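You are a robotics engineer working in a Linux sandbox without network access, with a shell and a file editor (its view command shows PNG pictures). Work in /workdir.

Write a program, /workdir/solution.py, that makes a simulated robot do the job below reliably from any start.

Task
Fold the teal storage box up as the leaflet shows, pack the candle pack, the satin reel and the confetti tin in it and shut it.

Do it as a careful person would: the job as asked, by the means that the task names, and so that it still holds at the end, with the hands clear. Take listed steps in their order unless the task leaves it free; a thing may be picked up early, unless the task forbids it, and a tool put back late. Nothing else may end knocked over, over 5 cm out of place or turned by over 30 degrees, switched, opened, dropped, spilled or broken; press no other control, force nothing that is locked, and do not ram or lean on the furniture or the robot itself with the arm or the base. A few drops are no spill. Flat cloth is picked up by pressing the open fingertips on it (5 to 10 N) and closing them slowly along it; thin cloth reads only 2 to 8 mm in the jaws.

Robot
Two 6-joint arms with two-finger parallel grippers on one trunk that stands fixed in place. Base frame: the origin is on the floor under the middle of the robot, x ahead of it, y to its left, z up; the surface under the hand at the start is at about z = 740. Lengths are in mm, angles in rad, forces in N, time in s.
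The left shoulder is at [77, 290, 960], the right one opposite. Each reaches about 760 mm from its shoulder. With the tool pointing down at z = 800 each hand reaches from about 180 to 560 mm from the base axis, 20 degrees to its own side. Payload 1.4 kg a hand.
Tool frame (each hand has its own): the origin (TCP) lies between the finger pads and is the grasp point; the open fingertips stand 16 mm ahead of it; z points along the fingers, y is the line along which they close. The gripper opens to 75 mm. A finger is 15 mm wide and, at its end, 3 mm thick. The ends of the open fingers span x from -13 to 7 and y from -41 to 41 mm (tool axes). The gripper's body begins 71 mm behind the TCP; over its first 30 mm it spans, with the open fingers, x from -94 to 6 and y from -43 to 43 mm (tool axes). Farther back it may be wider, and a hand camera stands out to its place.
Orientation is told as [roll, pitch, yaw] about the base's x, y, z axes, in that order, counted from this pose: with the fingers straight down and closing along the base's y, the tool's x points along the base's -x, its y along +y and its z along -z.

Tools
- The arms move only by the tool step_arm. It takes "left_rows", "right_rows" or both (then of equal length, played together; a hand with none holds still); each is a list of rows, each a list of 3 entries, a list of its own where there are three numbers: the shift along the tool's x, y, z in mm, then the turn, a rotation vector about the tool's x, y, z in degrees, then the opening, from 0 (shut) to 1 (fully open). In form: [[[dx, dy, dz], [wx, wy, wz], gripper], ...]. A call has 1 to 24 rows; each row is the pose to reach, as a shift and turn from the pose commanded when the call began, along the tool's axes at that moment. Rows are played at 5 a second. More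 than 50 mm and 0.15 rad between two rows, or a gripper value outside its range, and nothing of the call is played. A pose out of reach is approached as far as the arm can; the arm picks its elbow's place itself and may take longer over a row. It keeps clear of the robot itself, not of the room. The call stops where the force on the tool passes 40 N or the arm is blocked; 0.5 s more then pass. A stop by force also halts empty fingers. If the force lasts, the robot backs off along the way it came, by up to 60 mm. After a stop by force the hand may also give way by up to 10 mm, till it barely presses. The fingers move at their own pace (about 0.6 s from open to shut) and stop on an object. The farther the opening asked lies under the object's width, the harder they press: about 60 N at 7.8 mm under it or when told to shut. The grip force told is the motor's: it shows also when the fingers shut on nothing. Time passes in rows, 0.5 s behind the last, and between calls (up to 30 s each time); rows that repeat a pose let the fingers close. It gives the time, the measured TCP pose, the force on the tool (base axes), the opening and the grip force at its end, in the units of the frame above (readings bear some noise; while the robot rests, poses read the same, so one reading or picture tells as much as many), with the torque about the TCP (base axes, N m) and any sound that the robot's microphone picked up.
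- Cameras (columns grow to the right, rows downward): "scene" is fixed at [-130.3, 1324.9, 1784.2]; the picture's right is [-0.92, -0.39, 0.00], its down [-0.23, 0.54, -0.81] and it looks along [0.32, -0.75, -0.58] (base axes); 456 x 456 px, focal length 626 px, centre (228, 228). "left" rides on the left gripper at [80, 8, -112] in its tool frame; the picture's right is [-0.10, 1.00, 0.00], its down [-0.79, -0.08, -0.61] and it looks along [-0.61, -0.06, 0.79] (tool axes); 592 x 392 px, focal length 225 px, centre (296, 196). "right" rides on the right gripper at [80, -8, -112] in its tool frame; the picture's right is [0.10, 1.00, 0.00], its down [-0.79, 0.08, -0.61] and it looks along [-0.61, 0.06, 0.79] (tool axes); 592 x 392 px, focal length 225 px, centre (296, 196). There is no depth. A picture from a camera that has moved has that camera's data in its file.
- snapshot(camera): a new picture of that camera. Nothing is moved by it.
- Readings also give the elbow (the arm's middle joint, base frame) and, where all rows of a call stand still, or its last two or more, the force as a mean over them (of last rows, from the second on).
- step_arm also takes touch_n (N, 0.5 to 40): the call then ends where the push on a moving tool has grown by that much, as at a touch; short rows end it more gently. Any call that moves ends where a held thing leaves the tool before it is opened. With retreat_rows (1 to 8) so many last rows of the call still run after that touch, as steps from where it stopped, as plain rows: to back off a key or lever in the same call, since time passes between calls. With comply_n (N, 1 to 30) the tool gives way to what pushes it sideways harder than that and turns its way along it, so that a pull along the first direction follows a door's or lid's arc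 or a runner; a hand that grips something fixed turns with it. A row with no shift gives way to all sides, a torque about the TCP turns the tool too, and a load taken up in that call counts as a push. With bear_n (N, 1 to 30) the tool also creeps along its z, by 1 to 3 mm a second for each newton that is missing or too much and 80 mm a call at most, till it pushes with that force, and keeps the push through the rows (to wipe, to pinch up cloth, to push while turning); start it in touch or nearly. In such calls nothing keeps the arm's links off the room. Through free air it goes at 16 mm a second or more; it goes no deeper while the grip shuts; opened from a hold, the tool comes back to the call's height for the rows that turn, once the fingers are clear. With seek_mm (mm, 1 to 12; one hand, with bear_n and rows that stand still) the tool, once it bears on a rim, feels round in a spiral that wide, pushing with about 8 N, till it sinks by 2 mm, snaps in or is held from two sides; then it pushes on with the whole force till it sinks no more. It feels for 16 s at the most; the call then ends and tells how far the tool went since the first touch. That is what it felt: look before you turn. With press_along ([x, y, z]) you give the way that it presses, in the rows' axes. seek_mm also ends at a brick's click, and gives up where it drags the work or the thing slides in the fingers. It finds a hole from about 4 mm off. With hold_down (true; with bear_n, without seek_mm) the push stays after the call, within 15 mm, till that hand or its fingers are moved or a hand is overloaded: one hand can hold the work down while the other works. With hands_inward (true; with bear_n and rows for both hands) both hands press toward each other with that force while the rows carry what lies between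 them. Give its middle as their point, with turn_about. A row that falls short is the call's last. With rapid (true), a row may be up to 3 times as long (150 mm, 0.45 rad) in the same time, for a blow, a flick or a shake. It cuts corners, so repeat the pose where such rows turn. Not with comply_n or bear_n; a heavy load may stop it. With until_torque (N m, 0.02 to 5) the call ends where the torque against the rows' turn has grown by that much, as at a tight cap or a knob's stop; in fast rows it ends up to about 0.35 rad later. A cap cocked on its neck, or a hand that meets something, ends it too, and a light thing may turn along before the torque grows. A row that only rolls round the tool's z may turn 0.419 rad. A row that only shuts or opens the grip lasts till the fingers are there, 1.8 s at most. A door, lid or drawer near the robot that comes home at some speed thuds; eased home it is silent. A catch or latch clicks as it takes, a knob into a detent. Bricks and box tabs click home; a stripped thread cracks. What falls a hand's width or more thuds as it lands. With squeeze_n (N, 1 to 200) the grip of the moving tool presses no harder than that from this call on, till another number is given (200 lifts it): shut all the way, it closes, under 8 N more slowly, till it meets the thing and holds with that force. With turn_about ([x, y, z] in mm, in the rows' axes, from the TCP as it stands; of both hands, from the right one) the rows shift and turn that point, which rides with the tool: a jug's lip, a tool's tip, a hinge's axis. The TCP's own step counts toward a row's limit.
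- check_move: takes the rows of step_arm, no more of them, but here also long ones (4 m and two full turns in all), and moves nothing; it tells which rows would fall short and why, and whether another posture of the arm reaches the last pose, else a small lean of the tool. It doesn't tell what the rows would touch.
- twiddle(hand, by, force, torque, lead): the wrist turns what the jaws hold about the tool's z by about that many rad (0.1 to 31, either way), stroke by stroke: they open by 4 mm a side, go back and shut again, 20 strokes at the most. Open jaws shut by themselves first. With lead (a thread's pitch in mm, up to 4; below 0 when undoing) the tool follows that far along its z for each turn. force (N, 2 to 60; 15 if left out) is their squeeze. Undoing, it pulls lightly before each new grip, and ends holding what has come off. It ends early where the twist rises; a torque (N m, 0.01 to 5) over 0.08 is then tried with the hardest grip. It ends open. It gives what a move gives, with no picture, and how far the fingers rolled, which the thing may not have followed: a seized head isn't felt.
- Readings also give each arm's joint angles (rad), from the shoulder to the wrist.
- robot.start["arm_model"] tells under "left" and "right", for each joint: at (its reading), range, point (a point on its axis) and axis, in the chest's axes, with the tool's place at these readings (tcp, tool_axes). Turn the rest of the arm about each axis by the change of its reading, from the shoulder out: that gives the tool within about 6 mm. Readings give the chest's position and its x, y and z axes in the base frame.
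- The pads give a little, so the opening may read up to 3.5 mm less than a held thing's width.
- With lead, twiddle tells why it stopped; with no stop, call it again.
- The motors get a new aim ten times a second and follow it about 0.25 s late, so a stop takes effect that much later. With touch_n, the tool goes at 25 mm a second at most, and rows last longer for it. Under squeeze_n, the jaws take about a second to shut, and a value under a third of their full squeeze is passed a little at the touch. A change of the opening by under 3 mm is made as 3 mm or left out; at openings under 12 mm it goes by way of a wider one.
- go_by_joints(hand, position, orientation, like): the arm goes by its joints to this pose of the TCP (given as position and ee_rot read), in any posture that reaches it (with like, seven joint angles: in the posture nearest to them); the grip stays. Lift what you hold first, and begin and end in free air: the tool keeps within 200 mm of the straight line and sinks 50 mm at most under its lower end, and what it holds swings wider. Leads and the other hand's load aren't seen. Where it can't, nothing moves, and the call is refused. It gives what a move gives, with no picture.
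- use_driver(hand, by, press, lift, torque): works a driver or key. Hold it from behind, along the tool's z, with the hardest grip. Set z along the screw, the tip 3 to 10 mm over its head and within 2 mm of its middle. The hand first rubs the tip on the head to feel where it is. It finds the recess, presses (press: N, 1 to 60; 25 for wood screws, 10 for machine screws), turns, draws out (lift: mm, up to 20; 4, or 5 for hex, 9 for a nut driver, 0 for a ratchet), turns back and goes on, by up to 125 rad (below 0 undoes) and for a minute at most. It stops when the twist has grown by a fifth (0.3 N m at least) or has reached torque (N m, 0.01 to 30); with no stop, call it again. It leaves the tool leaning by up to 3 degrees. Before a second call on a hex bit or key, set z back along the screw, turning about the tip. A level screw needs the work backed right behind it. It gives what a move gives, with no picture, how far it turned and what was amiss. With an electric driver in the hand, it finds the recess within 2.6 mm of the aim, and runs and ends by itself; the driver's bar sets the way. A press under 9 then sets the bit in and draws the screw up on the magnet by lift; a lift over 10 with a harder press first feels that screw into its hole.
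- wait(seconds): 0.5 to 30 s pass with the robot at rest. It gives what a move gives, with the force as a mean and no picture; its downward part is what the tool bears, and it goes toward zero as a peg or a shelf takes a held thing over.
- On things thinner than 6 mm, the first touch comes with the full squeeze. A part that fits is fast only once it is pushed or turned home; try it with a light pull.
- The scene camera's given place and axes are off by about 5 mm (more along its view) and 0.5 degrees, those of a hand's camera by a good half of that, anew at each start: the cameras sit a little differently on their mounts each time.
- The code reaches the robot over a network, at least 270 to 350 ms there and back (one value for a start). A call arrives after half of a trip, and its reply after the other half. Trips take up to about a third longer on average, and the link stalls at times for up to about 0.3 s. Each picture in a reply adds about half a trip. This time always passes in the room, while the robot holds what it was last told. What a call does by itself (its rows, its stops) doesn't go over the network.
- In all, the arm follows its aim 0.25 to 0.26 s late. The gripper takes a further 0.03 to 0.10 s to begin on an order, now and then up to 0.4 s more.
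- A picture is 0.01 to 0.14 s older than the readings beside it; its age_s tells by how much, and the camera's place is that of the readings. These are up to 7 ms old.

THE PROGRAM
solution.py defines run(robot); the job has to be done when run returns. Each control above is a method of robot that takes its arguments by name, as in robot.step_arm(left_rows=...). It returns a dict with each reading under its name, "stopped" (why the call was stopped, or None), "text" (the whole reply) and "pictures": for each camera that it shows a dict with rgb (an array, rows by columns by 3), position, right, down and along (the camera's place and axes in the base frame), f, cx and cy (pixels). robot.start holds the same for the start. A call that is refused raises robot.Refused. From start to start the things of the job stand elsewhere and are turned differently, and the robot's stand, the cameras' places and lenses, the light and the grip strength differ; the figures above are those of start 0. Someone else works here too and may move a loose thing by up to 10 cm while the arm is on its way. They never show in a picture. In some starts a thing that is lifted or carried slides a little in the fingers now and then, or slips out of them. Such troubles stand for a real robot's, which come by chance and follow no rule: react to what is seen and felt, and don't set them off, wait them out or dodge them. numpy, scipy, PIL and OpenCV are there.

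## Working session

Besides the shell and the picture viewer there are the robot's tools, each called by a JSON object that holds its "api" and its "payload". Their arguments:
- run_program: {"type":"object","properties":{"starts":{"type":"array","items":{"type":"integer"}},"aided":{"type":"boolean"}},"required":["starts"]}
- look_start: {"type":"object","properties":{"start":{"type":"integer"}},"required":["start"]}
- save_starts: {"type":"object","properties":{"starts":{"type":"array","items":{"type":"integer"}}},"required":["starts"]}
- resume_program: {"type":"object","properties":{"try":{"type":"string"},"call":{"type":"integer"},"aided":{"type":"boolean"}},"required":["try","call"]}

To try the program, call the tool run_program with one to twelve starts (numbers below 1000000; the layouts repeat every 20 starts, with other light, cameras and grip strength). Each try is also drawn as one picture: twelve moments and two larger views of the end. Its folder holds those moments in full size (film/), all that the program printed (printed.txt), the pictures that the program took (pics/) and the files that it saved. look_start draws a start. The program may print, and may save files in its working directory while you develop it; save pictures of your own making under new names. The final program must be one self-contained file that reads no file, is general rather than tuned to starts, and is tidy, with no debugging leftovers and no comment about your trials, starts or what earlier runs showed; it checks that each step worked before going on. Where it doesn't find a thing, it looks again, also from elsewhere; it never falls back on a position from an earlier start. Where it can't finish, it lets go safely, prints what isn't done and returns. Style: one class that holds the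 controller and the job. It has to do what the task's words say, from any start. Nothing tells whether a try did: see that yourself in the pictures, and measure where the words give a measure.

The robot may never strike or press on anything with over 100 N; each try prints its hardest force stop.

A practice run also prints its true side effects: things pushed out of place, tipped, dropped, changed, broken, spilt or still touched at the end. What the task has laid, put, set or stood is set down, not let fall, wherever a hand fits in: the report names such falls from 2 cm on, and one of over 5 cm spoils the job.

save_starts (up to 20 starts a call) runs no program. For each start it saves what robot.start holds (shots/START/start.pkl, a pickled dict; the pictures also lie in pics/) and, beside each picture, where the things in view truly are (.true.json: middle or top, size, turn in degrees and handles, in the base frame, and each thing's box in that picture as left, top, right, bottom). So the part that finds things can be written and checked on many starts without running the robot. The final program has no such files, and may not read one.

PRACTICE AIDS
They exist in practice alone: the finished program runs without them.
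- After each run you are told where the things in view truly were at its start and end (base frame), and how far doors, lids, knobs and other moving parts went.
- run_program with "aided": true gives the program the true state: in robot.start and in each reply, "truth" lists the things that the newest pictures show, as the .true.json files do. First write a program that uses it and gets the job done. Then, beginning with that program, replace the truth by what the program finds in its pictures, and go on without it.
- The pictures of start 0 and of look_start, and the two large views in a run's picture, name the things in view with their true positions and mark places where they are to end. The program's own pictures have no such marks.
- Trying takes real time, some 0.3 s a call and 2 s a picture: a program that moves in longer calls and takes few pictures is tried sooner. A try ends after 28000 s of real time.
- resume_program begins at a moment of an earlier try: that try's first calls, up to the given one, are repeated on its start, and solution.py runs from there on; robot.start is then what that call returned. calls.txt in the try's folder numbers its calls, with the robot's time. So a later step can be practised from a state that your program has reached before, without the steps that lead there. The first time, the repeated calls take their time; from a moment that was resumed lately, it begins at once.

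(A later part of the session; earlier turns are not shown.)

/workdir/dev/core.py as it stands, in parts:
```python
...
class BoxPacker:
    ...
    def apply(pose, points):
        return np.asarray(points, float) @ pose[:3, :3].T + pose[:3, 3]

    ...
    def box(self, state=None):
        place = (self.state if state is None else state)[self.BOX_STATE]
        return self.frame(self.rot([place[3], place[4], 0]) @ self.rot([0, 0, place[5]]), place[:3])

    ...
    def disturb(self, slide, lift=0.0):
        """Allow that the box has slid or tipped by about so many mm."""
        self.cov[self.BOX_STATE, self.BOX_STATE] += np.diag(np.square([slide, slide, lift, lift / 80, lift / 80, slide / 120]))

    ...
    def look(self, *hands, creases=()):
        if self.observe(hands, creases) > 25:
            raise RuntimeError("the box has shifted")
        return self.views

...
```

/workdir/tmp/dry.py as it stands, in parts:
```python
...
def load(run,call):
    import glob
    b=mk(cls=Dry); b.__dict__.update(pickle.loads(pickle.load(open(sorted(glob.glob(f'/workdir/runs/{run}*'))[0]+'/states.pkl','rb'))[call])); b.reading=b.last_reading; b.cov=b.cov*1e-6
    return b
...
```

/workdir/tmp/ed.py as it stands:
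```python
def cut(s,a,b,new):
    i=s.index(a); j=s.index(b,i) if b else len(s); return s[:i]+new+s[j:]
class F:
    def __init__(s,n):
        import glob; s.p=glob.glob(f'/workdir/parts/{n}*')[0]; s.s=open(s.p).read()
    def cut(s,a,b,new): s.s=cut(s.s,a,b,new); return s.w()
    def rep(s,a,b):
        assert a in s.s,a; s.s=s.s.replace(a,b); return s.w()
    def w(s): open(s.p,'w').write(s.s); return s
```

View /workdir/tmp/a.png

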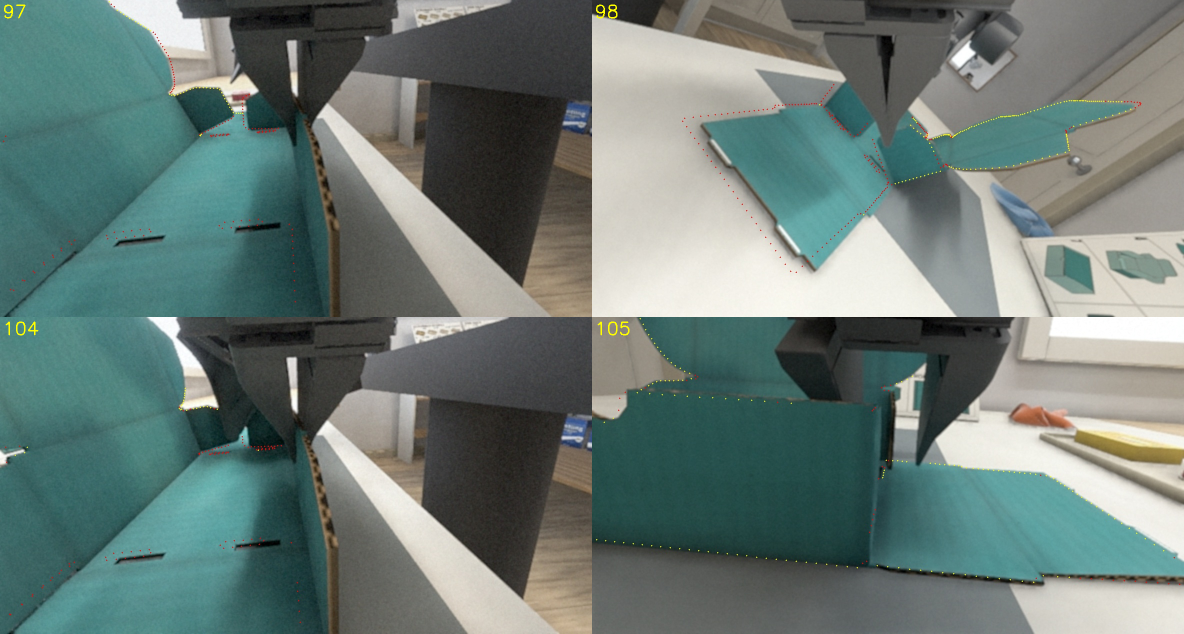

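```bash
cd /workdir/tmp; cat > e.py <<'EOF'
from ed import F
F('70').rep('''        self.look("left", "right", creases=[name])
''','''        self.disturb(7)
        self.look("left", "right", creases=[name])
''')
EOF
python3 e.py; cat > goods.py <<'EOF'
import pickle,glob,sys,numpy as np
from scipy.spatial.transform import Rotation as R
for d in sorted(sum([glob.glob(f'/workdir/runs/{a}_*') for a in sys.argv[1:]],[])):
    V=pickle.load(open(d+'/views.pkl','rb')); S=pickle.load(open(d+'/states.pkl','rb')); out={}; end={}; box=None
    for v in V:
        for t in v['truth']:
            if t['name']=='teal storage box': box=t
        for t in v['truth']:
            if t['name'] in('confetti tin','satin reel','candle pack'):
                c=np.array(t['centre']); n=t['name'][:3]
                if c[2]>815 and v['call'] in S:
                    r=pickle.loads(S[v['call']])['last_reading']; A=R.from_euler('xyz',r['right_ee_rot']).as_matrix()@np.diag([-1,1,-1.])
                    out[n]='%d,%d,%d t%d'%(*(c-r['right_position']-A[:,2]*16),t['tilt'])
                if box: end[n]='%d,%d,%d t%d'%(*R.from_euler('z',-box['yaw'],degrees=True).apply(c-box['centre']),t['tilt'])
    print(d[14:],'held',*out.values(),'| end',*end.values(),sep='  ')
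EOF
python3 goods.py 084 092
```

```text
084_start2  held  | end  341,132,10 t0  349,37,11 t0  356,-41,11 t0
084_start3  held  0,-10,-6 t1  1,-11,-4 t0  1,-11,-6 t0  | end  -32,-3,11 t0  38,-27,12 t0  25,30,12 t0
084_start4  held  -1,-4,-2 t1  -2,-4,4 t1  -3,-4,-1 t0  | end  -30,-4,11 t0  37,-30,12 t1  25,30,12 t0
084_start5  held  -3,-3,-2 t1  -3,-3,0 t1  -3,-2,-1 t0  | end  -29,-3,9 t0  41,-29,10 t0  29,23,10 t0
084_start6  held  -9,2,4 t1  -13,3,6 t1  -7,3,3 t1  | end  -27,-4,11 t0  41,-31,12 t1  28,27,12 t0
084_start7  held  | end  334,149,11 t0  362,59,12 t0  386,-17,12 t0
084_start8  held  -12,5,4 t1  -14,5,4 t1  -8,6,1 t0  | end  -30,-2,11 t0  37,-30,12 t1  26,29,12 t0
084_start9  held  0,-7,-9 t1  0,-6,0 t0  0,-7,-5 t0  | end  -28,-3,10 t0  38,-27,11 t0  27,29,11 t0
092_start10  held  -7,-3,-4 t1  -4,-2,2 t1  -6,-3,-2 t0  | end  -28,0,11 t0  37,-20,12 t0  28,30,12 t0
092_start11  held  -5,-5,-2 t10  | end  185,118,11 t0  185,29,12 t0  156,-56,39 t0
092_start12  held  1,-7,1 t0  1,-7,0 t0  2,-7,0 t1  | end  -30,3,11 t0  33,-19,12 t0  25,30,12 t0
092_start13  held  -7,0,0 t1  -4,0,1 t0  -7,0,-5 t2  | end  -33,-3,11 t0  35,-22,12 t0  27,28,12 t0
092_start14  held  -6,-1,1 t0  -4,0,1 t0  -5,0,0 t1  | end  -29,0,11 t0  35,-21,12 t0  24,28,12 t0
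092_start15  held  -13,13,7 t0  -6,14,7 t0  -12,14,6 t0  | end  -30,0,11 t0  35,-19,12 t0  27,28,12 t0
092_start16  held  | end  358,145,12 t0  353,50,13 t0  350,-29,13 t0
092_start17  held  -7,3,0 t1  -3,4,0 t0  -8,4,-1 t0  | end  -29,0,11 t0  33,-18,12 t0  28,30,12 t0
092_start18  held  1,-13,-6 t1  -4,-13,-3 t0  2,-14,-7 t0  | end  -32,0,11 t0  36,-26,12 t0  27,30,12 t0
092_start19  held  0,-8,-7 t1  0,-8,0 t1  0,-9,-10 t1  | end  -29,-2,11 t0  34,-21,12 t0  24,29,12 t0
```

```bash
cd /workdir; ls; wc -l parts/*; cat parts/80_goods.py
```

```text
B
D
L
L2
L3
S
build.py
dev
parts
parts_v1
pics
runs
shots
show.py
solution.py
start0
tmp
   79 parts/00_head.py
   45 parts/10_geom.py
  168 parts/20_arm.py
  100 parts/30_blank.py
  249 parts/40_see.py
   60 parts/45_lens.py
  117 parts/50_hold.py
   88 parts/60_walls.py
  185 parts/70_sides.py
  108 parts/80_goods.py
  112 parts/85_lid.py
   57 parts/90_job.py
 1368 total

    # ------------------------------------------------------------------ the goods

    def patches(self, view, name):
        """The outlines of the largest patches of a good's colour in a view."""
        rgb = cv2.GaussianBlur(view["rgb"].astype(np.float32), (0, 0), 0.8)
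        white = np.median(rgb[rgb.min(2) >= np.percentile(rgb.min(2), 85)], axis=0)
        hue, saturation, value = cv2.split(cv2.cvtColor(rgb / white, cv2.COLOR_RGB2HSV))
        its_hue, palest = self.GOODS[name]["colour"]
        mask = (np.abs(hue - its_hue) < 18) & (saturation > palest) & (value > 0.12) & (view["hidden"] == 0)
        mask = cv2.morphologyEx(mask.astype(np.uint8), cv2.MORPH_CLOSE, np.ones((7, 7)))
        mask = cv2.morphologyEx(mask, cv2.MORPH_OPEN, np.ones((3, 3)))
        contours = cv2.findContours(mask, cv2.RETR_EXTERNAL, cv2.CHAIN_APPROX_NONE)[0]
        return [c[:, 0] for c in sorted(contours, key=cv2.contourArea)[:-5:-1] if cv2.contourArea(c) > 60]

    def fit_good(self, name, view, contour):
        """The place (x, y and yaw in the room) that gives a good this outline, and by how many mm it misfits."""
        good = self.GOODS[name]
        plan = np.multiply([(1, 1), (1, -1), (-1, 1), (-1, -1)] if good["oblong"] else self.COMPASS, good["half size"])
        solid = np.array([(x, y, z) for x, y in plan for z in good["heights"]])
        extremes = contour[(contour @ self.COMPASS.T).argmax(0)]
        free = cv2.dilate(view["hidden"], np.ones((5, 5)), borderValue=1)[extremes[:, 1], extremes[:, 0]] == 0
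        camera = self.camera(view)
        ray = camera[:3, :3] @ np.r_[extremes.mean(0) - (view["cx"], view["cy"]), view["f"]]
        guess = camera[:3, 3] + ray * (self.FLOOR + 12 - camera[2, 3]) / min(ray[2], -1)

        def misfit(place):
            local = self.apply(self.inverse(camera) @ self.frame(self.rot([0, 0, place[2]]), (*place[:2], self.FLOOR)), solid)
            beyond = (self.project(view, local) @ self.COMPASS.T).max(0) - (extremes * self.COMPASS).sum(1) - 1
            return np.where(free, beyond, np.minimum(beyond, 0)) * local[:, 2].mean() / view["f"]

        best = min((least_squares(misfit, (*guess[:2], yaw), loss="soft_l1", x_scale=(9, 9, 0.3), max_nfev=25)
                    for yaw in ((-1.6, -0.6, 0.5) if good["oblong"] else (0,))), key=lambda fit: fit.cost)
        return best.x, np.abs(best.fun).sum() / free.sum() if free.mean() > 0.55 else np.inf

    def spot_good(self, name, view):
        """Where a view shows a good, as x, y and yaw (degrees) in the box frame, or None."""
        for contour in self.patches(view, name):
            (x, y, yaw), misfit = self.fit_good(name, view, contour)
            if misfit < 3.5 and 235 < x < 720 and abs(y) < 600:
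                return np.r_[self.apply(self.inverse(self.box()), (x, y, self.FLOOR))[:2], np.degrees(yaw) + 90 - self.askew()]
        return None

    def over_good(self, spot, lean, height=0.0, back=0.0):
        """Hand pose that takes a good lying at x, y and yaw, or waits above and before it."""
        heading = self.frame(self.rot([0, 0, np.radians(spot[2])]), (*spot[:2], self.FLOOR - self.TABLE))
        return heading @ self.grip((0, 4 - back, 7.5 + height), 90, lean)

    def find_good(self, name):
        """Look for a good from one place after another."""
        room = self.inverse(self.box())
        for x, y, facing in ((345, -175, 0), (430, -200, 0), (320, -130, 30), (380, -300, -10)):
            self.move(170, 1, right=(room @ self.grip((x, y, 865), facing), self.FULL_GAP))
            spot = self.spot_good(name, self.look("right")[0])
            if spot is not None:
                return spot
        raise RuntimeError(f"the {name} is not to be seen")

    def pick_good(self, name):
        """Close in on a good until two looks in a row agree on its place, and lift it."""
        good, spot = self.GOODS[name], self.find_good(name)

        def headed(spot):
            if spot is None:
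                raise RuntimeError(f"the {name} has gone from its place")
            return np.r_[spot[:2], (spot[2] + 70) % 180 - 70 if good["oblong"] else -self.askew()]

        nearer = headed(spot)
        for _ in range(4):
            self.move(150, 1, right=self.over_good(nearer, 14, 55, 12))
            spot = headed(self.spot_good(name, self.look("right")[0]))
            self.move(120, 1, right=self.over_good(spot, good["lean"], 28))
            self.settle("right")
            nearer = headed(self.spot_good(name, self.take_view("right")))
            if np.linalg.norm((nearer - spot) * (1, 0.6, 0.5)) < 9:
                break
        else:
            raise RuntimeError(f"the place of the {name} is unclear")
        self.move(50, 1, right=self.over_good(spot, good["lean"]))
        self.settle("right")
        self.move(100, 4, {"squeeze_n": 25}, right=(self.aimed("right"), 0))
        self.await_jaws("right")
        self.move(80, right=self.over_good(spot, good["lean"], 30))
        self.check_load(name)

    def check_load(self, name):
        if not 38 < self.gap_now("right") < 56:
            raise RuntimeError(f"the {name} is not in the hand")

    def stow_good(self, name):
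        """Fetch a good and set it down on its place in the box."""
        good = self.GOODS[name]
        (x, y), lean = good["slot"], good["lean"]
        self.pick_good(name)
        self.disturb(3)
        self.look("left")
        entry = -24
        self.move(130, right=[self.over_good((along, entry, 0), lean, height) for along, height in ((215, 36), (140, 80))])
        self.check_load(name)
        self.move(110, 1, right=self.over_good((x, entry, 0), lean, 78))
        self.check_load(name)
        self.look("left", "right")
        self.move(60, right=[self.over_good((x, along, 0), lean, height) for along, height in
                             ((np.clip(y - 9, -22, 8), 68), (min(y - 9, 12), 35), (min(y - 9, 20), 6))])
        self.move(30, 1, right=[self.over_good((x, y, 0), lean, 3), (self.over_good((x, y, 0), lean, -1), 0, np.array([0, 0, -2.0]))])
        self.move(40, 3, right=(self.aimed("right"), self.gap_now("right") + 9))
        self.move(90, 0, {"squeeze_n": 200}, right=[self.over_good((x, y, 0), lean, 25), self.over_good((x, entry, 0), lean, 80)])
        self.move(150, right=self.over_good((215, entry - 10, 0), lean, 90))
```

```bash
cd /workdir; cat parts/00_head.py parts/90_job.py parts/20_arm.py
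```

```text
"""Fold the teal mailer box, pack the three goods in it and shut it.

Lengths are in mm. A hand's pose is that of the point midway between its fingertips. The box frame has
its origin under the middle of the base, x to the right, y toward the lid and z up.
"""
import re
from contextlib import suppress
from functools import partial

import cv2
import numpy as np
from scipy.ndimage import binary_fill_holes
from scipy.optimize import least_squares
from scipy.spatial.transform import Rotation


class BoxPacker:
    """The controller and the job."""

    HANDS = ("left", "right")
    SIDE = {"left": -1, "right": 1}
    JOINTS = [0, 1, 3, 4, 5, 6]
    FINGERS_DOWN = np.diag([-1.0, 1.0, -1.0])
    TIP = 16.0
    FULL_GAP = 75.0
    TABLE = 740.0
    CARD = 2.8
    FLOOR = 743.5
    # The front and the back wall are held just short of square, so that the side walls pass between them.
    UPRIGHT = 88.0
    # Torque of a crease (N mm) per mm of its length and degree that it would spring back.
    CREASE_STIFFNESS = 0.023
    # Cross-sections of a finger: place along it, reach of its sloping back, thickness.
    FINGER = ((0, -5, 1.8), (-29, -24, 6.8), (-68, -50, 24), (-82, -62, 25))
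    # Stretches of a finger's outline as its camera sees it: ends, number of samples, outward side.
    FINGER_OUTLINE = (((6, 2.3, -4), (6.5, 6.3, -25), 8, (0, 1, 0)), ((6.5, 9.1, -34), (6.5, 20.1, -60), 8, (0, 1, 0)),
                      ((5.2, 0.3, -1.2), (5.2, 1.3, -1.2), 3, (0, 0, 1)), ((-10, 0, -8), (-32, 0, -39), 8, (0, -1, 0)))
    # How far friction lets each joint trail its command (rad).
    STICTION = (0.0035, 0.012, 0.007, 0.0075, 0.0075, 0.006)
    STIFFNESS = np.array([75, 75, 75, 11, 10, 10]) * 1000.0
    # Where each ear is pushed, and the hand's attitudes (see `grip`) at the start and at the end of that.
    EARS = {
        "right front ear": ((132, -84), (180, 44, 180), (180, 44, 180)),
        "right back ear": ((132, 77), (212, 50, 155), (212, 50, 155)),
        "left front ear": ((-132, -84), (15, 35, 25), (3, 37, 0)),
        "left back ear": ((-132, 84), (85, 57, 10), (90, 53, 68))}
    # The coloured part of each good, its place in the box and how far the hand leans to put it there.
    GOODS = {
        "confetti tin": {"colour": (255, 0.3), "oblong": False, "half size": 24, "heights": (14, 20), "slot": (27, 33), "lean": 43},
        "satin reel": {"colour": (336, 0.3), "oblong": False, "half size": 20.5, "heights": (5, 20), "slot": (34, -17), "lean": 20},
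        "candle pack": {"colour": (53, 0.4), "oblong": True, "half size": (25, 40), "heights": (0, 18), "slot": (-31, 4), "lean": 36}}
    COMPASS = np.array([(np.cos(a), np.sin(a)) for a in np.arange(32) * np.pi / 16])

    # The estimated state: per arm its mounting, joint zeros, camera mount and a local remainder,
    # then the pose of the box and its crease angles.
    ARM_STATE = {"left": slice(0, 24), "right": slice(24, 48)}
    BOX_STATE = slice(48, 54)
    CREASE_STATE = 53
    ARM_SIGMA = [10, 10, 6, .006, .015, .003, .015, .015, .015, .05, .05, .06,
                 3, 3, 4, .005, .005, .005, 1, 1, 1, .003, .003, .003]

    def __init__(self, robot):
        self.robot = robot
        self.troubles = (RuntimeError, robot.Refused)
        self.reading = robot.start
        self.build_arms(robot.start)
        self.build_blank()
        self.state = np.zeros(self.CREASE_STATE + len(self.panels))
        self.cov = np.diag(np.square(self.ARM_SIGMA * 2 + [0] * (len(self.state) - 48))).astype(float)
        self.gap = {h: self.FULL_GAP for h in self.HANDS}
        self.commanded = {h: self.read_pose(h) for h in self.HANDS}
        self.aim = {h: self.joints(h) for h in self.HANDS}
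        self.push = {h: np.zeros(3) for h in self.HANDS}
        self.drag = {h: np.zeros(6) for h in self.HANDS}
        self.seen_at = {h: self.joints(h) for h in self.HANDS}
        self.holding = {}
        self.views = []
        self.clicks = 0


    # ------------------------------------------------------------------ the job

    def withdraw(self):
        """Set down what is held, let go, take both hands clear and see how the box stands."""
        self.holding = {hand: name for hand, name in self.holding.items() if self.holds_card(hand)}
        x, y, z = self.box()[:3, 3]
        if self.holding and z > self.TABLE + 5:
            with suppress(*self.troubles):
                if len(self.holding) > 1:
                    self.let_go("right")
            with suppress(*self.troubles):
                self.reshape(self.place(x, y))
        self.lies_flat()
        for hand in sorted(self.HANDS, key=self.holding.__contains__):
            with suppress(*self.troubles):
                self.let_go(hand, min(self.gap_now(hand) + 25, self.FULL_GAP), 30)
            with suppress(*self.troubles):
                pose = self.where(hand)
                lifted = self.shift(z=max(95 - pose[2, 3], 0)) @ pose
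                self.move(100, **{hand: [lifted, self.shift(200 * self.SIDE[hand] - pose[0, 3]) @ lifted]})
            with suppress(*self.troubles):
                self.home(hand)
        self.holding = {}
        self.disturb(10)

    def run(self):
        steps = {"find the blank": self.survey,
                 "raise the front wall": self.raise_front,
                 "raise the back wall": self.raise_back,
                 "fold the right ears in": self.fold_right_ears,
                 "fold the left ears in": self.fold_left_ears,
                 "roll and lock the left wall": self.close_left,
                 "roll and lock the right wall": self.close_right,
                 "set the box ready": self.present_box,
                 **{f"pack the {name}": partial(self.stow_good, name) for name in self.GOODS},
                 "crease the flaps of the lid": self.crease_lid,
                 "put the wings in": self.enter_wings,
                 "put the tuck in": self.tuck_in,
                 "shut the lid": self.press_lid}
        for number, (name, step) in enumerate(steps.items()):
            if not self.attempt(name, step):
                print("Not done:", "; ".join(list(steps)[number:]))
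                return
        print("The box is folded, packed and shut.")

    def attempt(self, name, step, tries=3):
        """Do a step; where it goes wrong, stand back, look and begin it again. Tells whether it is done."""
        for _ in range(tries):
            try:
                step()
                return True
            except self.troubles as trouble:
                print(f"Trying to {name}: {trouble}")
                self.withdraw()
                self.observe(self.HANDS, list(self.panels)[1:])
        return False
    # ------------------------------------------------------------------ arms

    def build_arms(self, start):
        self.chain, self.mount = {}, {}
        chest = self.frame(np.array(start["chest axes"]).T, start["chest position"])
        for hand in self.HANDS:
            model = start["arm_model"][hand]
            axes = np.array(model["axis"])[self.JOINTS] @ chest[:3, :3].T
            tool = Rotation.from_matrix(chest[:3, :3] @ np.array(model["tool_axes"]).T).as_matrix()
            self.chain[hand] = {
                "at": np.array(model["at"])[self.JOINTS],
                "range": np.array(model["range"])[self.JOINTS],
                "points": self.apply(chest, model["point"])[self.JOINTS],
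                "axes": axes / np.linalg.norm(axes, axis=1, keepdims=True),
                "tip": self.frame(tool, self.apply(chest, model["tcp"])) @ self.shift(z=self.TIP)}
            self.mount[hand] = self.inverse(self.read_pose(hand)) @ self.told_camera(start["pictures"][hand])

    def read_pose(self, hand):
        axes = Rotation.from_euler("xyz", self.reading[hand + "_ee_rot"]).as_matrix() @ self.FINGERS_DOWN
        return self.frame(axes, self.reading[hand + "_position"]) @ self.shift(z=self.TIP)

    def links(self, hand, joints):
        """The hand's pose as the motors tell it, and the points and axes of the joints."""
        chain, pose = self.chain[hand], np.eye(4)
        points, axes = np.empty((6, 3)), np.empty((6, 3))
        for i in range(6):
            points[i], axes[i] = self.apply(pose, chain["points"][i]), pose[:3, :3] @ chain["axes"][i]
            pose = pose @ self.about(chain["axes"][i] * (joints[i] - chain["at"][i]), chain["points"][i])
        return pose @ chain["tip"], points, axes

    def solve_joints(self, hand, goal, joints, margin=0.0):
        """Joint angles for a pose as the motors tell it, and how far they miss it."""
        weights = np.array([1, 1, 1, 200, 200, 200.0])
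        low, high = self.chain[hand]["range"].T
        for _ in range(25):
            pose, points, axes = self.links(hand, joints)
            error = self.twist(pose, goal) * weights
            if np.linalg.norm(error) < 0.05:
                break
            jac = np.vstack([np.cross(axes, pose[:3, 3] - points).T, axes.T]) * weights[:, None]
            step = np.linalg.solve(jac.T @ jac + 20 * np.eye(6), jac.T @ error)
            joints = np.clip(joints + step * min(1, 0.5 / np.abs(step).max()), low + margin, high - margin)
        return joints, np.linalg.norm(error)

    def joints(self, hand):
        told = np.array(self.reading[hand + "_joint angles"])[self.JOINTS]
        return self.solve_joints(hand, self.read_pose(hand), told)[0]

    def true_pose(self, hand, joints, errors=None):
        """Where the hand truly is at these joint readings, by the arm's estimated errors."""
        errors = self.state[self.ARM_STATE[hand]] if errors is None else errors
        pose = self.about(errors[3:6], self.chain[hand]["points"][0]) @ self.links(hand, joints + errors[6:12])[0]
        return self.frame(self.rot(errors[21:24]) @ pose[:3, :3], pose[:3, 3] + errors[:3] + errors[18:21])

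    def reach(self, hand, pose, joints=None):
        """Joint readings that truly put the hand at a pose of the box frame, and the miss."""
        errors, pose = self.state[self.ARM_STATE[hand]], self.box() @ pose
        pose = self.frame(self.rot(-errors[21:24]) @ pose[:3, :3], pose[:3, 3] - errors[:3] - errors[18:21])
        pose = self.about(-errors[3:6], self.chain[hand]["points"][0]) @ pose
        joints = self.aim[hand] if joints is None else joints
        joints, miss = self.solve_joints(hand, pose, joints + errors[6:12], margin=-0.15)
        low, high = self.chain[hand]["range"].T
        allowed = np.clip(joints - errors[6:12], low + 0.03, high - 0.03)
        return allowed, miss + 200 * np.abs(allowed + errors[6:12] - joints).sum()

    def where(self, hand):
        """The hand's present pose in the box frame."""
        return self.inverse(self.box()) @ self.true_pose(hand, self.joints(hand))

    def aimed(self, hand):
        """The pose in the box frame that the hand was last sent to."""
        return self.inverse(self.box()) @ self.true_pose(hand, self.aim[hand])

    def yielding(self, hand, joints, force):
        """How far the joints give way when the fingertips push with a force of the box frame."""
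        pose, points, axes = self.links(hand, joints)
        return np.cross(axes, pose[:3, 3] - points) @ (self.box()[:3, :3] @ force) / self.STIFFNESS

    def play(self, tracks, nudge=0.0, **options):
        """Play lists of (joint angles, finger gap, force), leading each joint by its friction and load."""
        orders = []
        for row in zip(*tracks.values()):
            order = {}
            for hand, (joints, gap, force) in zip(tracks, row):
                self.drag[hand] = np.clip(self.drag[hand] + (joints - self.aim[hand]) / 0.002, -1, 1)
                self.aim[hand], self.gap[hand], self.push[hand] = joints, gap, force
                lead = self.drag[hand] * self.STICTION + nudge + self.yielding(hand, joints, force)
                order[hand] = (self.links(hand, joints + lead)[0], gap)
            orders.append(order)
        while orders:
            orders = orders[self.step(orders[:24], options):]

    def step(self, orders, options):
        """One call of step_arm through commanded poses and gaps; gives how many of them are done."""
        to_tcp, rows, owners = self.shift(z=-self.TIP), {hand + "_rows": [] for hand in orders[0]}, []
        origins = {hand: self.inverse(self.commanded[hand] @ to_tcp) for hand in orders[0]}
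        for number, order in enumerate(orders, 1):
            steps = [np.linalg.norm(self.twist(self.commanded[h], order[h][0]).reshape(2, 3), axis=1) for h in order]
            count = int(np.max(np.divide(steps, (46, 0.145)))) + 1
            if len(owners) + count > 24:
                break
            owners += [number] * count
            for hand, (pose, gap) in order.items():
                for part in np.arange(1, count + 1) / count:
                    row = origins[hand] @ self.between(self.commanded[hand], pose, part) @ to_tcp
                    rows[hand + "_rows"].append([row[:3, 3].tolist(), np.degrees(self.rotvec(row)).tolist(),
                                                 float(np.clip(gap / self.FULL_GAP, 0, 1))])
                self.commanded[hand] = pose
        self.reading = self.robot.step_arm(**rows, **options)
        self.clicks += "".join(re.findall(r"heard: (.*)", self.reading["text"])).count("click")
        trouble = self.reading["stopped"]
        if not trouble and max(map(float, re.findall(r"short by ([\d.]+) mm", self.reading["text"])), default=0) < 20:
            return owners[-1]
        if trouble:
            self.commanded = {hand: self.read_pose(hand) for hand in self.HANDS}
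        if trouble and "left the tool" in trouble:
            row = re.search(r"row (\d+)", trouble)
            return owners[min(int(row[1]), len(owners)) - 1 if row else -1] - 1
        for hand in self.HANDS:
            self.aim[hand], self.push[hand] = self.joints(hand), np.zeros(3)
        raise RuntimeError(f"a move fell short: {trouble or 'out of reach'}")

    def move(self, speed=60.0, dwell=0, options=None, **paths):
        """Lead one or both hands through poses of the box frame; a finger gap and a force may go with each."""
        paths = {h: p if isinstance(p, list) else [p] for h, p in paths.items()}
        last = {h: (self.aimed(h), self.gap[h], self.push[h], self.aim[h]) for h in paths}
        tracks = {h: [] for h in paths}
        for leg in zip(*paths.values()):
            goals, count = {}, 1
            for hand, goal in zip(paths, leg):
                goal = goal if isinstance(goal, tuple) else (goal,)
                pose, gap, force = goals[hand] = goal + (None, last[hand][1], np.zeros(3))[len(goal):]
                step, strain = self.twist(last[hand][0], pose), np.linalg.norm((force - last[hand][2]) * (1, 1, 0.3))
                length = max(np.linalg.norm(step[:3]) + 3 * strain, abs(gap - last[hand][1]) / 2)
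                turn = np.linalg.norm(step[3:]) + 0.02 * strain
                count = max(count, int(np.ceil(max(5 * length / speed, turn / min(0.11, speed / 500)))))
            for hand, (pose, gap, force) in goals.items():
                start, start_gap, start_force, joints = last[hand]
                for part in np.arange(1, count + 1) / count:
                    joints, miss = self.reach(hand, self.between(start, pose, part), joints)
                    if miss > 3:
                        raise RuntimeError(f"the {hand} hand cannot reach {pose[:3, 3].round()}")
                    tracks[hand].append((joints, start_gap + part * (gap - start_gap), start_force + part * (force - start_force)))
                last[hand] = (pose, gap, np.array(force, float), joints)
        self.play({h: t + t[-1:] * dwell for h, t in tracks.items()}, **(options or {}))

    def creep(self, hand, point, reach=22.0):
        """Bring a hand down to a point against friction, by aiming farther and farther beyond it."""
        for _ in range(8):
            rest = (point - self.where(hand)[:3, 3]) * (0, 1, 1)
            aim = self.shift(*rest) @ self.aimed(hand)
            if rest[2] > -0.7 or np.linalg.norm(aim[:3, 3] - point) > reach:
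                return
            self.move(30, **{hand: aim})

    def resync(self, hand):
        """A free hand that rests far from its aim shows that the robot's commanded pose is not the one kept here."""
        if np.linalg.norm(self.twist(self.where(hand), self.aimed(hand))[:3]) > 8:
            self.commanded[hand] = self.read_pose(hand) @ self.inverse(self.links(hand, self.aim[hand])[0]) @ self.commanded[hand]

    def settle(self, hand, tolerance=1.3, tries=3):
        """Nudge the joints that friction has left off their aim."""
        for _ in range(tries):
            if np.linalg.norm(self.twist(self.where(hand), self.aimed(hand))[:3]) < tolerance:
                return
            short = self.aim[hand] - self.joints(hand)
            self.drag[hand] = np.where(np.abs(short) > 0.003, np.sign(short), self.drag[hand])
            self.play({hand: [(self.aim[hand], self.gap[hand], self.push[hand])]}, 0.5 * short)
```

```bash
cd /workdir; cat parts/50_hold.py parts/60_walls.py
```

```text
    # ------------------------------------------------------------------ handling card

    @staticmethod
    def sprung(degrees):
        """The angle that a crease springs back to from the farthest it was folded."""
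        return max(0.0, 0.6 * degrees - 8, degrees - 60.5)

    def folded(self, angles):
        """The present state with some creases at other angles."""
        state = self.state.copy()
        for name, degrees in angles.items():
            state[self.CREASE_STATE + self.index[name]] = np.radians(degrees)
        return state

    def swing(self, name, degrees):
        """The move that folds a panel by so much more about its crease."""
        i = self.index[name]
        frame = self.panel_frames()[i]
        return self.about(frame[:3, :3] @ self.hinge_axes[i] * np.radians(degrees), self.apply(frame, self.hinge_points[i]))

    def place(self, x, y, yaw=-90.0, height=0.0, tilt=0.0, roll=0.0):
        """A state of the box: over the table by a height, its front raised by a tilt and its right side by a roll."""
        lean = self.rot([0, 0, np.radians(yaw)]) @ np.radians([-tilt, -roll, 0])
        return np.array([x, y, self.TABLE + height, lean[0], lean[1], np.radians(yaw)])

    def askew(self):
        """By how many degrees the box is turned from lying square to the robot."""
        return np.degrees(self.state[self.BOX_STATE][5]) + 90

    def lies_flat(self):
        """Take it that the box lies on the table."""
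        level = self.BOX_STATE.start + np.arange(2, 5)
        self.state[level], self.cov[level], self.cov[:, level] = (self.TABLE, 0, 0), 0, 0

    def reachable(self, hand, pose):
        return self.reach(hand, pose)[1] < 1

    def gap_now(self, hand):
        return self.reading[hand + "_finger_gap"]

    def pause(self, hand, rows=2):
        self.play({hand: [(self.aim[hand], self.gap[hand], self.push[hand])] * rows})

    def await_jaws(self, hand):
        """Wait until the fingers have come to rest; gives their gap."""
        for _ in range(8):
            before = self.gap_now(hand)
            self.pause(hand)
            if abs(self.gap_now(hand) - before) < 0.5:
                break
        return self.gap_now(hand)

    def holds_card(self, hand):
        return 0.8 < self.gap_now(hand) < 11

    def on_panel(self, hand, joints, state):
        """The pose of a hand as seen from the panel that it holds."""
        panel = self.box(state) @ self.panel_frames(state)[self.index[self.holding[hand]]]
        return self.inverse(panel) @ self.true_pose(hand, joints, state[self.ARM_STATE[hand]])

    def feel(self, hand, held=None):
        """Correct the estimate by a held panel: it lies in the plane of the pads, and stays where it was gripped."""
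        joints = self.joints(hand)

        def misfit(state):
            pose = self.on_panel(hand, joints, state)
            slip = [] if held is None else self.twist(held, pose)[[0, 1, 5]] / (2, 2, 0.03)
            return np.r_[pose[2, [0, 2, 3]] / (0.025, 0.04, 1.5), slip]

        error = misfit(self.state)
        jac = np.array([misfit(self.state + step) - error for step in np.eye(len(self.state)) * 1e-4]).T / 1e-4
        gain = self.cov @ jac.T @ np.linalg.inv(jac @ self.cov @ jac.T + np.eye(len(error)))
        self.state, self.cov = self.state - gain @ error, self.cov - gain @ jac @ self.cov

    def grasp(self, hand, name, degrees):
        """Make sure that the shut fingers hold a panel, which then stands at about this angle."""
        self.await_jaws(hand)
        if not self.holds_card(hand):
            raise RuntimeError(f"the {hand} hand missed the {name} panel")
        self.holding[hand] = name
        self.expect(name, degrees, 6)
        self.disturb(8)
        self.feel(hand)

    def reshape(self, place=None, angles=None, press=None):
        """With the hands that hold panels, bring the box to a place and creases to angles; each may press down."""
        start, goal = self.state.copy(), self.folded(angles or {})
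        goal[self.BOX_STATE] = start[self.BOX_STATE] if place is None else place
        states = np.linspace(start, goal, int(np.abs(goal - start)[self.CREASE_STATE:].max() / 0.2) + 2)[1:]
        held = {hand: self.on_panel(hand, self.joints(hand), start) for hand in self.holding}
        self.move(60, 1, **{hand: [(self.inverse(self.box()) @ self.box(state) @ self.panel_frames(state)[self.index[name]] @ held[hand],
                                    0, np.array([0, 0, -(press or {}).get(hand, 0.0)])) for state in states]
                            for hand, name in self.holding.items()})
        self.state = goal
        for name in self.holding.values():
            self.expect(name, self.angle(name), 5)
        self.disturb(8, 8)
        if goal[self.BOX_STATE][2] == self.TABLE:
            self.lies_flat()
        for hand, name in self.holding.items():
            if not self.holds_card(hand):
                raise RuntimeError(f"the {name} panel slipped from the {hand} hand")
            self.feel(hand, held[hand])

    def let_go(self, hand, gap=40.0, back=45.0):
        pose = self.where(hand)
        self.holding.pop(hand, None)
        self.move(80, 0, {"squeeze_n": 200}, **{hand: [(pose, gap), pose, pose @ self.shift(z=-back)]})

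    def home(self, *hands):
        """Take hands to where they overlook the box, each from its own side."""
        room, y = self.inverse(self.box()), np.clip(self.box()[1, 3], 20, 165)
        spots = {"left": self.grip((365, y + 240, 875), -70, 14), "right": self.grip((370, y - 275, 870), 82, 25)}
        self.move(170, 1, **{hand: (room @ spots[hand], self.FULL_GAP) for hand in hands})
        for hand in hands:
            self.resync(hand)

    # ------------------------------------------------------------------ front and back wall

    def pinch_front(self):
        """With one fingertip on the base and the other at the front wall's edge, squeeze and tilt the hand.

        A nearly flat wall rides up with the hand and keeps part of that; a steeper one folds up between the fingers.
        """
        def rolled(degrees, gap, z=1.5):
            return self.grip((-55, inner, z), 0, -degrees, 90) @ self.shift(y=-gap / 2)

        start = self.angle("front")
        press = np.array([0, 0, -16.5 if start < 31 else -11.0])
        inner = min(14 - 61 * np.cos(np.radians(start)), -42)
        self.move(120, left=[(rolled(-2.5, 75, z), 75) for z in (70, 24 + 0.7 * start)])
        self.look("left")
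        self.move(30, left=[rolled(-2.5, 75, -1), (rolled(-2.5, 75, 0), 75, 0.6 * press)])
        self.move(30, 3, left=(rolled(-2.5, 69, 0), 66, 0.6 * press))
        self.move(60, 3, {"squeeze_n": 11}, left=(rolled(-2.5, 66, 0), 48 if start < 15 else 0, press))
        gap = self.gap_now("left")
        inner, gap = self.where("left")[1, 3] + gap / 2, gap if start < 22 else min(gap, 30)
        roll = max([10] + [a for a in range(12, 46 if start < 15 else 38, 2) if self.reachable("left", rolled(a + 2, gap))])
        self.move(45, 15, left=[(rolled(a, gap), self.gap["left"], press) for a in np.linspace(0, roll, 4)[1:]])
        held = self.gap_now("left")
        self.move(50, 0, {"squeeze_n": 200}, left=[(rolled(roll, held + 10, 10), held + 10),
                                                    (rolled(0.6 * roll, 60, 16), 75), rolled(0, 60, 75)])
        self.expect("front", 66 if self.holds_card("left") else max(start, self.sprung(start + roll) if held > 50 else 8), 8)
        self.disturb(6)
        self.look("left", "right", creases=["front"])

    def front_grip(self, degrees, lean):
        """Pose in which the left hand holds the front wall flat between the pads when it stands at an angle."""
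        return self.swing("front", degrees - 90) @ self.grip((-45, -56.5, 36.4), 0, lean)

    def take_front(self, lean):
        degrees = max(self.angle("front"), 68)
        held = self.front_grip(degrees, lean)
        around = self.frame(held[:3, :3], self.front_grip(self.angle("front"), lean)[:3, 3])
        self.move(140, left=(self.shift(0, -22, 40) @ around, 44))
        self.look("left")
        self.move(50, 3, left=[around, (held, 0)])
        self.grasp("left", "front", degrees)

    def hold_front(self):
        """Have the left hand hold the front wall upright, leaning out of the way, with the box square on the table."""
        if "left" not in self.holding:
            if not self.reachable("left", self.shift(0, -22, 40) @ self.front_grip(68, 40)):
                self.take_front(5)
                self.reshape(self.place(385, 160))
                self.let_go("left", 44, 25)
            self.take_front(35)
        self.reshape(self.place(385, 160), {"front": self.UPRIGHT}, {"left": 2})
        self.look("left", "right")

    def raise_front(self):
        for _ in range(8):
            if self.angle("front") > 50:
                return
            self.pinch_front()
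        raise RuntimeError("the front wall does not come up")

    def raise_back(self):
        """With the blank held up by its front wall, take the back wall by its right ear and fold it well over."""
        self.hold_front()
        self.reshape(self.place(370, 165, -100, 104, 8), {"front": 55})
        self.look("left", "right")
        start = max(self.angle("back"), 38)
        held = self.swing("back", start - 90) @ self.grip((124, 56.5, 30), 180, 68)
        around = self.frame(held[:3, :3], self.apply(self.swing("back", self.angle("back") - start), held[:3, 3]))
        self.move(140, right=[(self.shift(110, 0, 50) @ around, 44), self.shift(45, 10) @ around])
        self.look("right")
        self.move(50, 3, right=[around, (around, 32), (held, 0)])
        self.disturb(0, 4)
        self.grasp("right", "back", start - 2)
        self.look("left", "right")
        self.reshape(self.place(375, 160, -95, 85, 14), {"back": 90}, {"left": -1.5, "right": 1.5})
        self.look("left", "right")
        self.reshape(self.place(385, 160, -88, 85, 18), {"back": 149, "front": 49}, {"left": -2, "right": 2})
        self.pause("right", 36)
        self.reshape(self.place(385, 160, -90, 18, 0, 12), {"back": 86, "front": 67})
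        self.look("left", "right")
        self.let_go("right")
        self.reshape(self.place(385, 160), {"front": 85})
        self.home("right")
        self.expect("back", 76, 8)
        self.look("left", "right")
        if self.angle("back") < 68:
            raise RuntimeError("the back wall sprang back too far")
```

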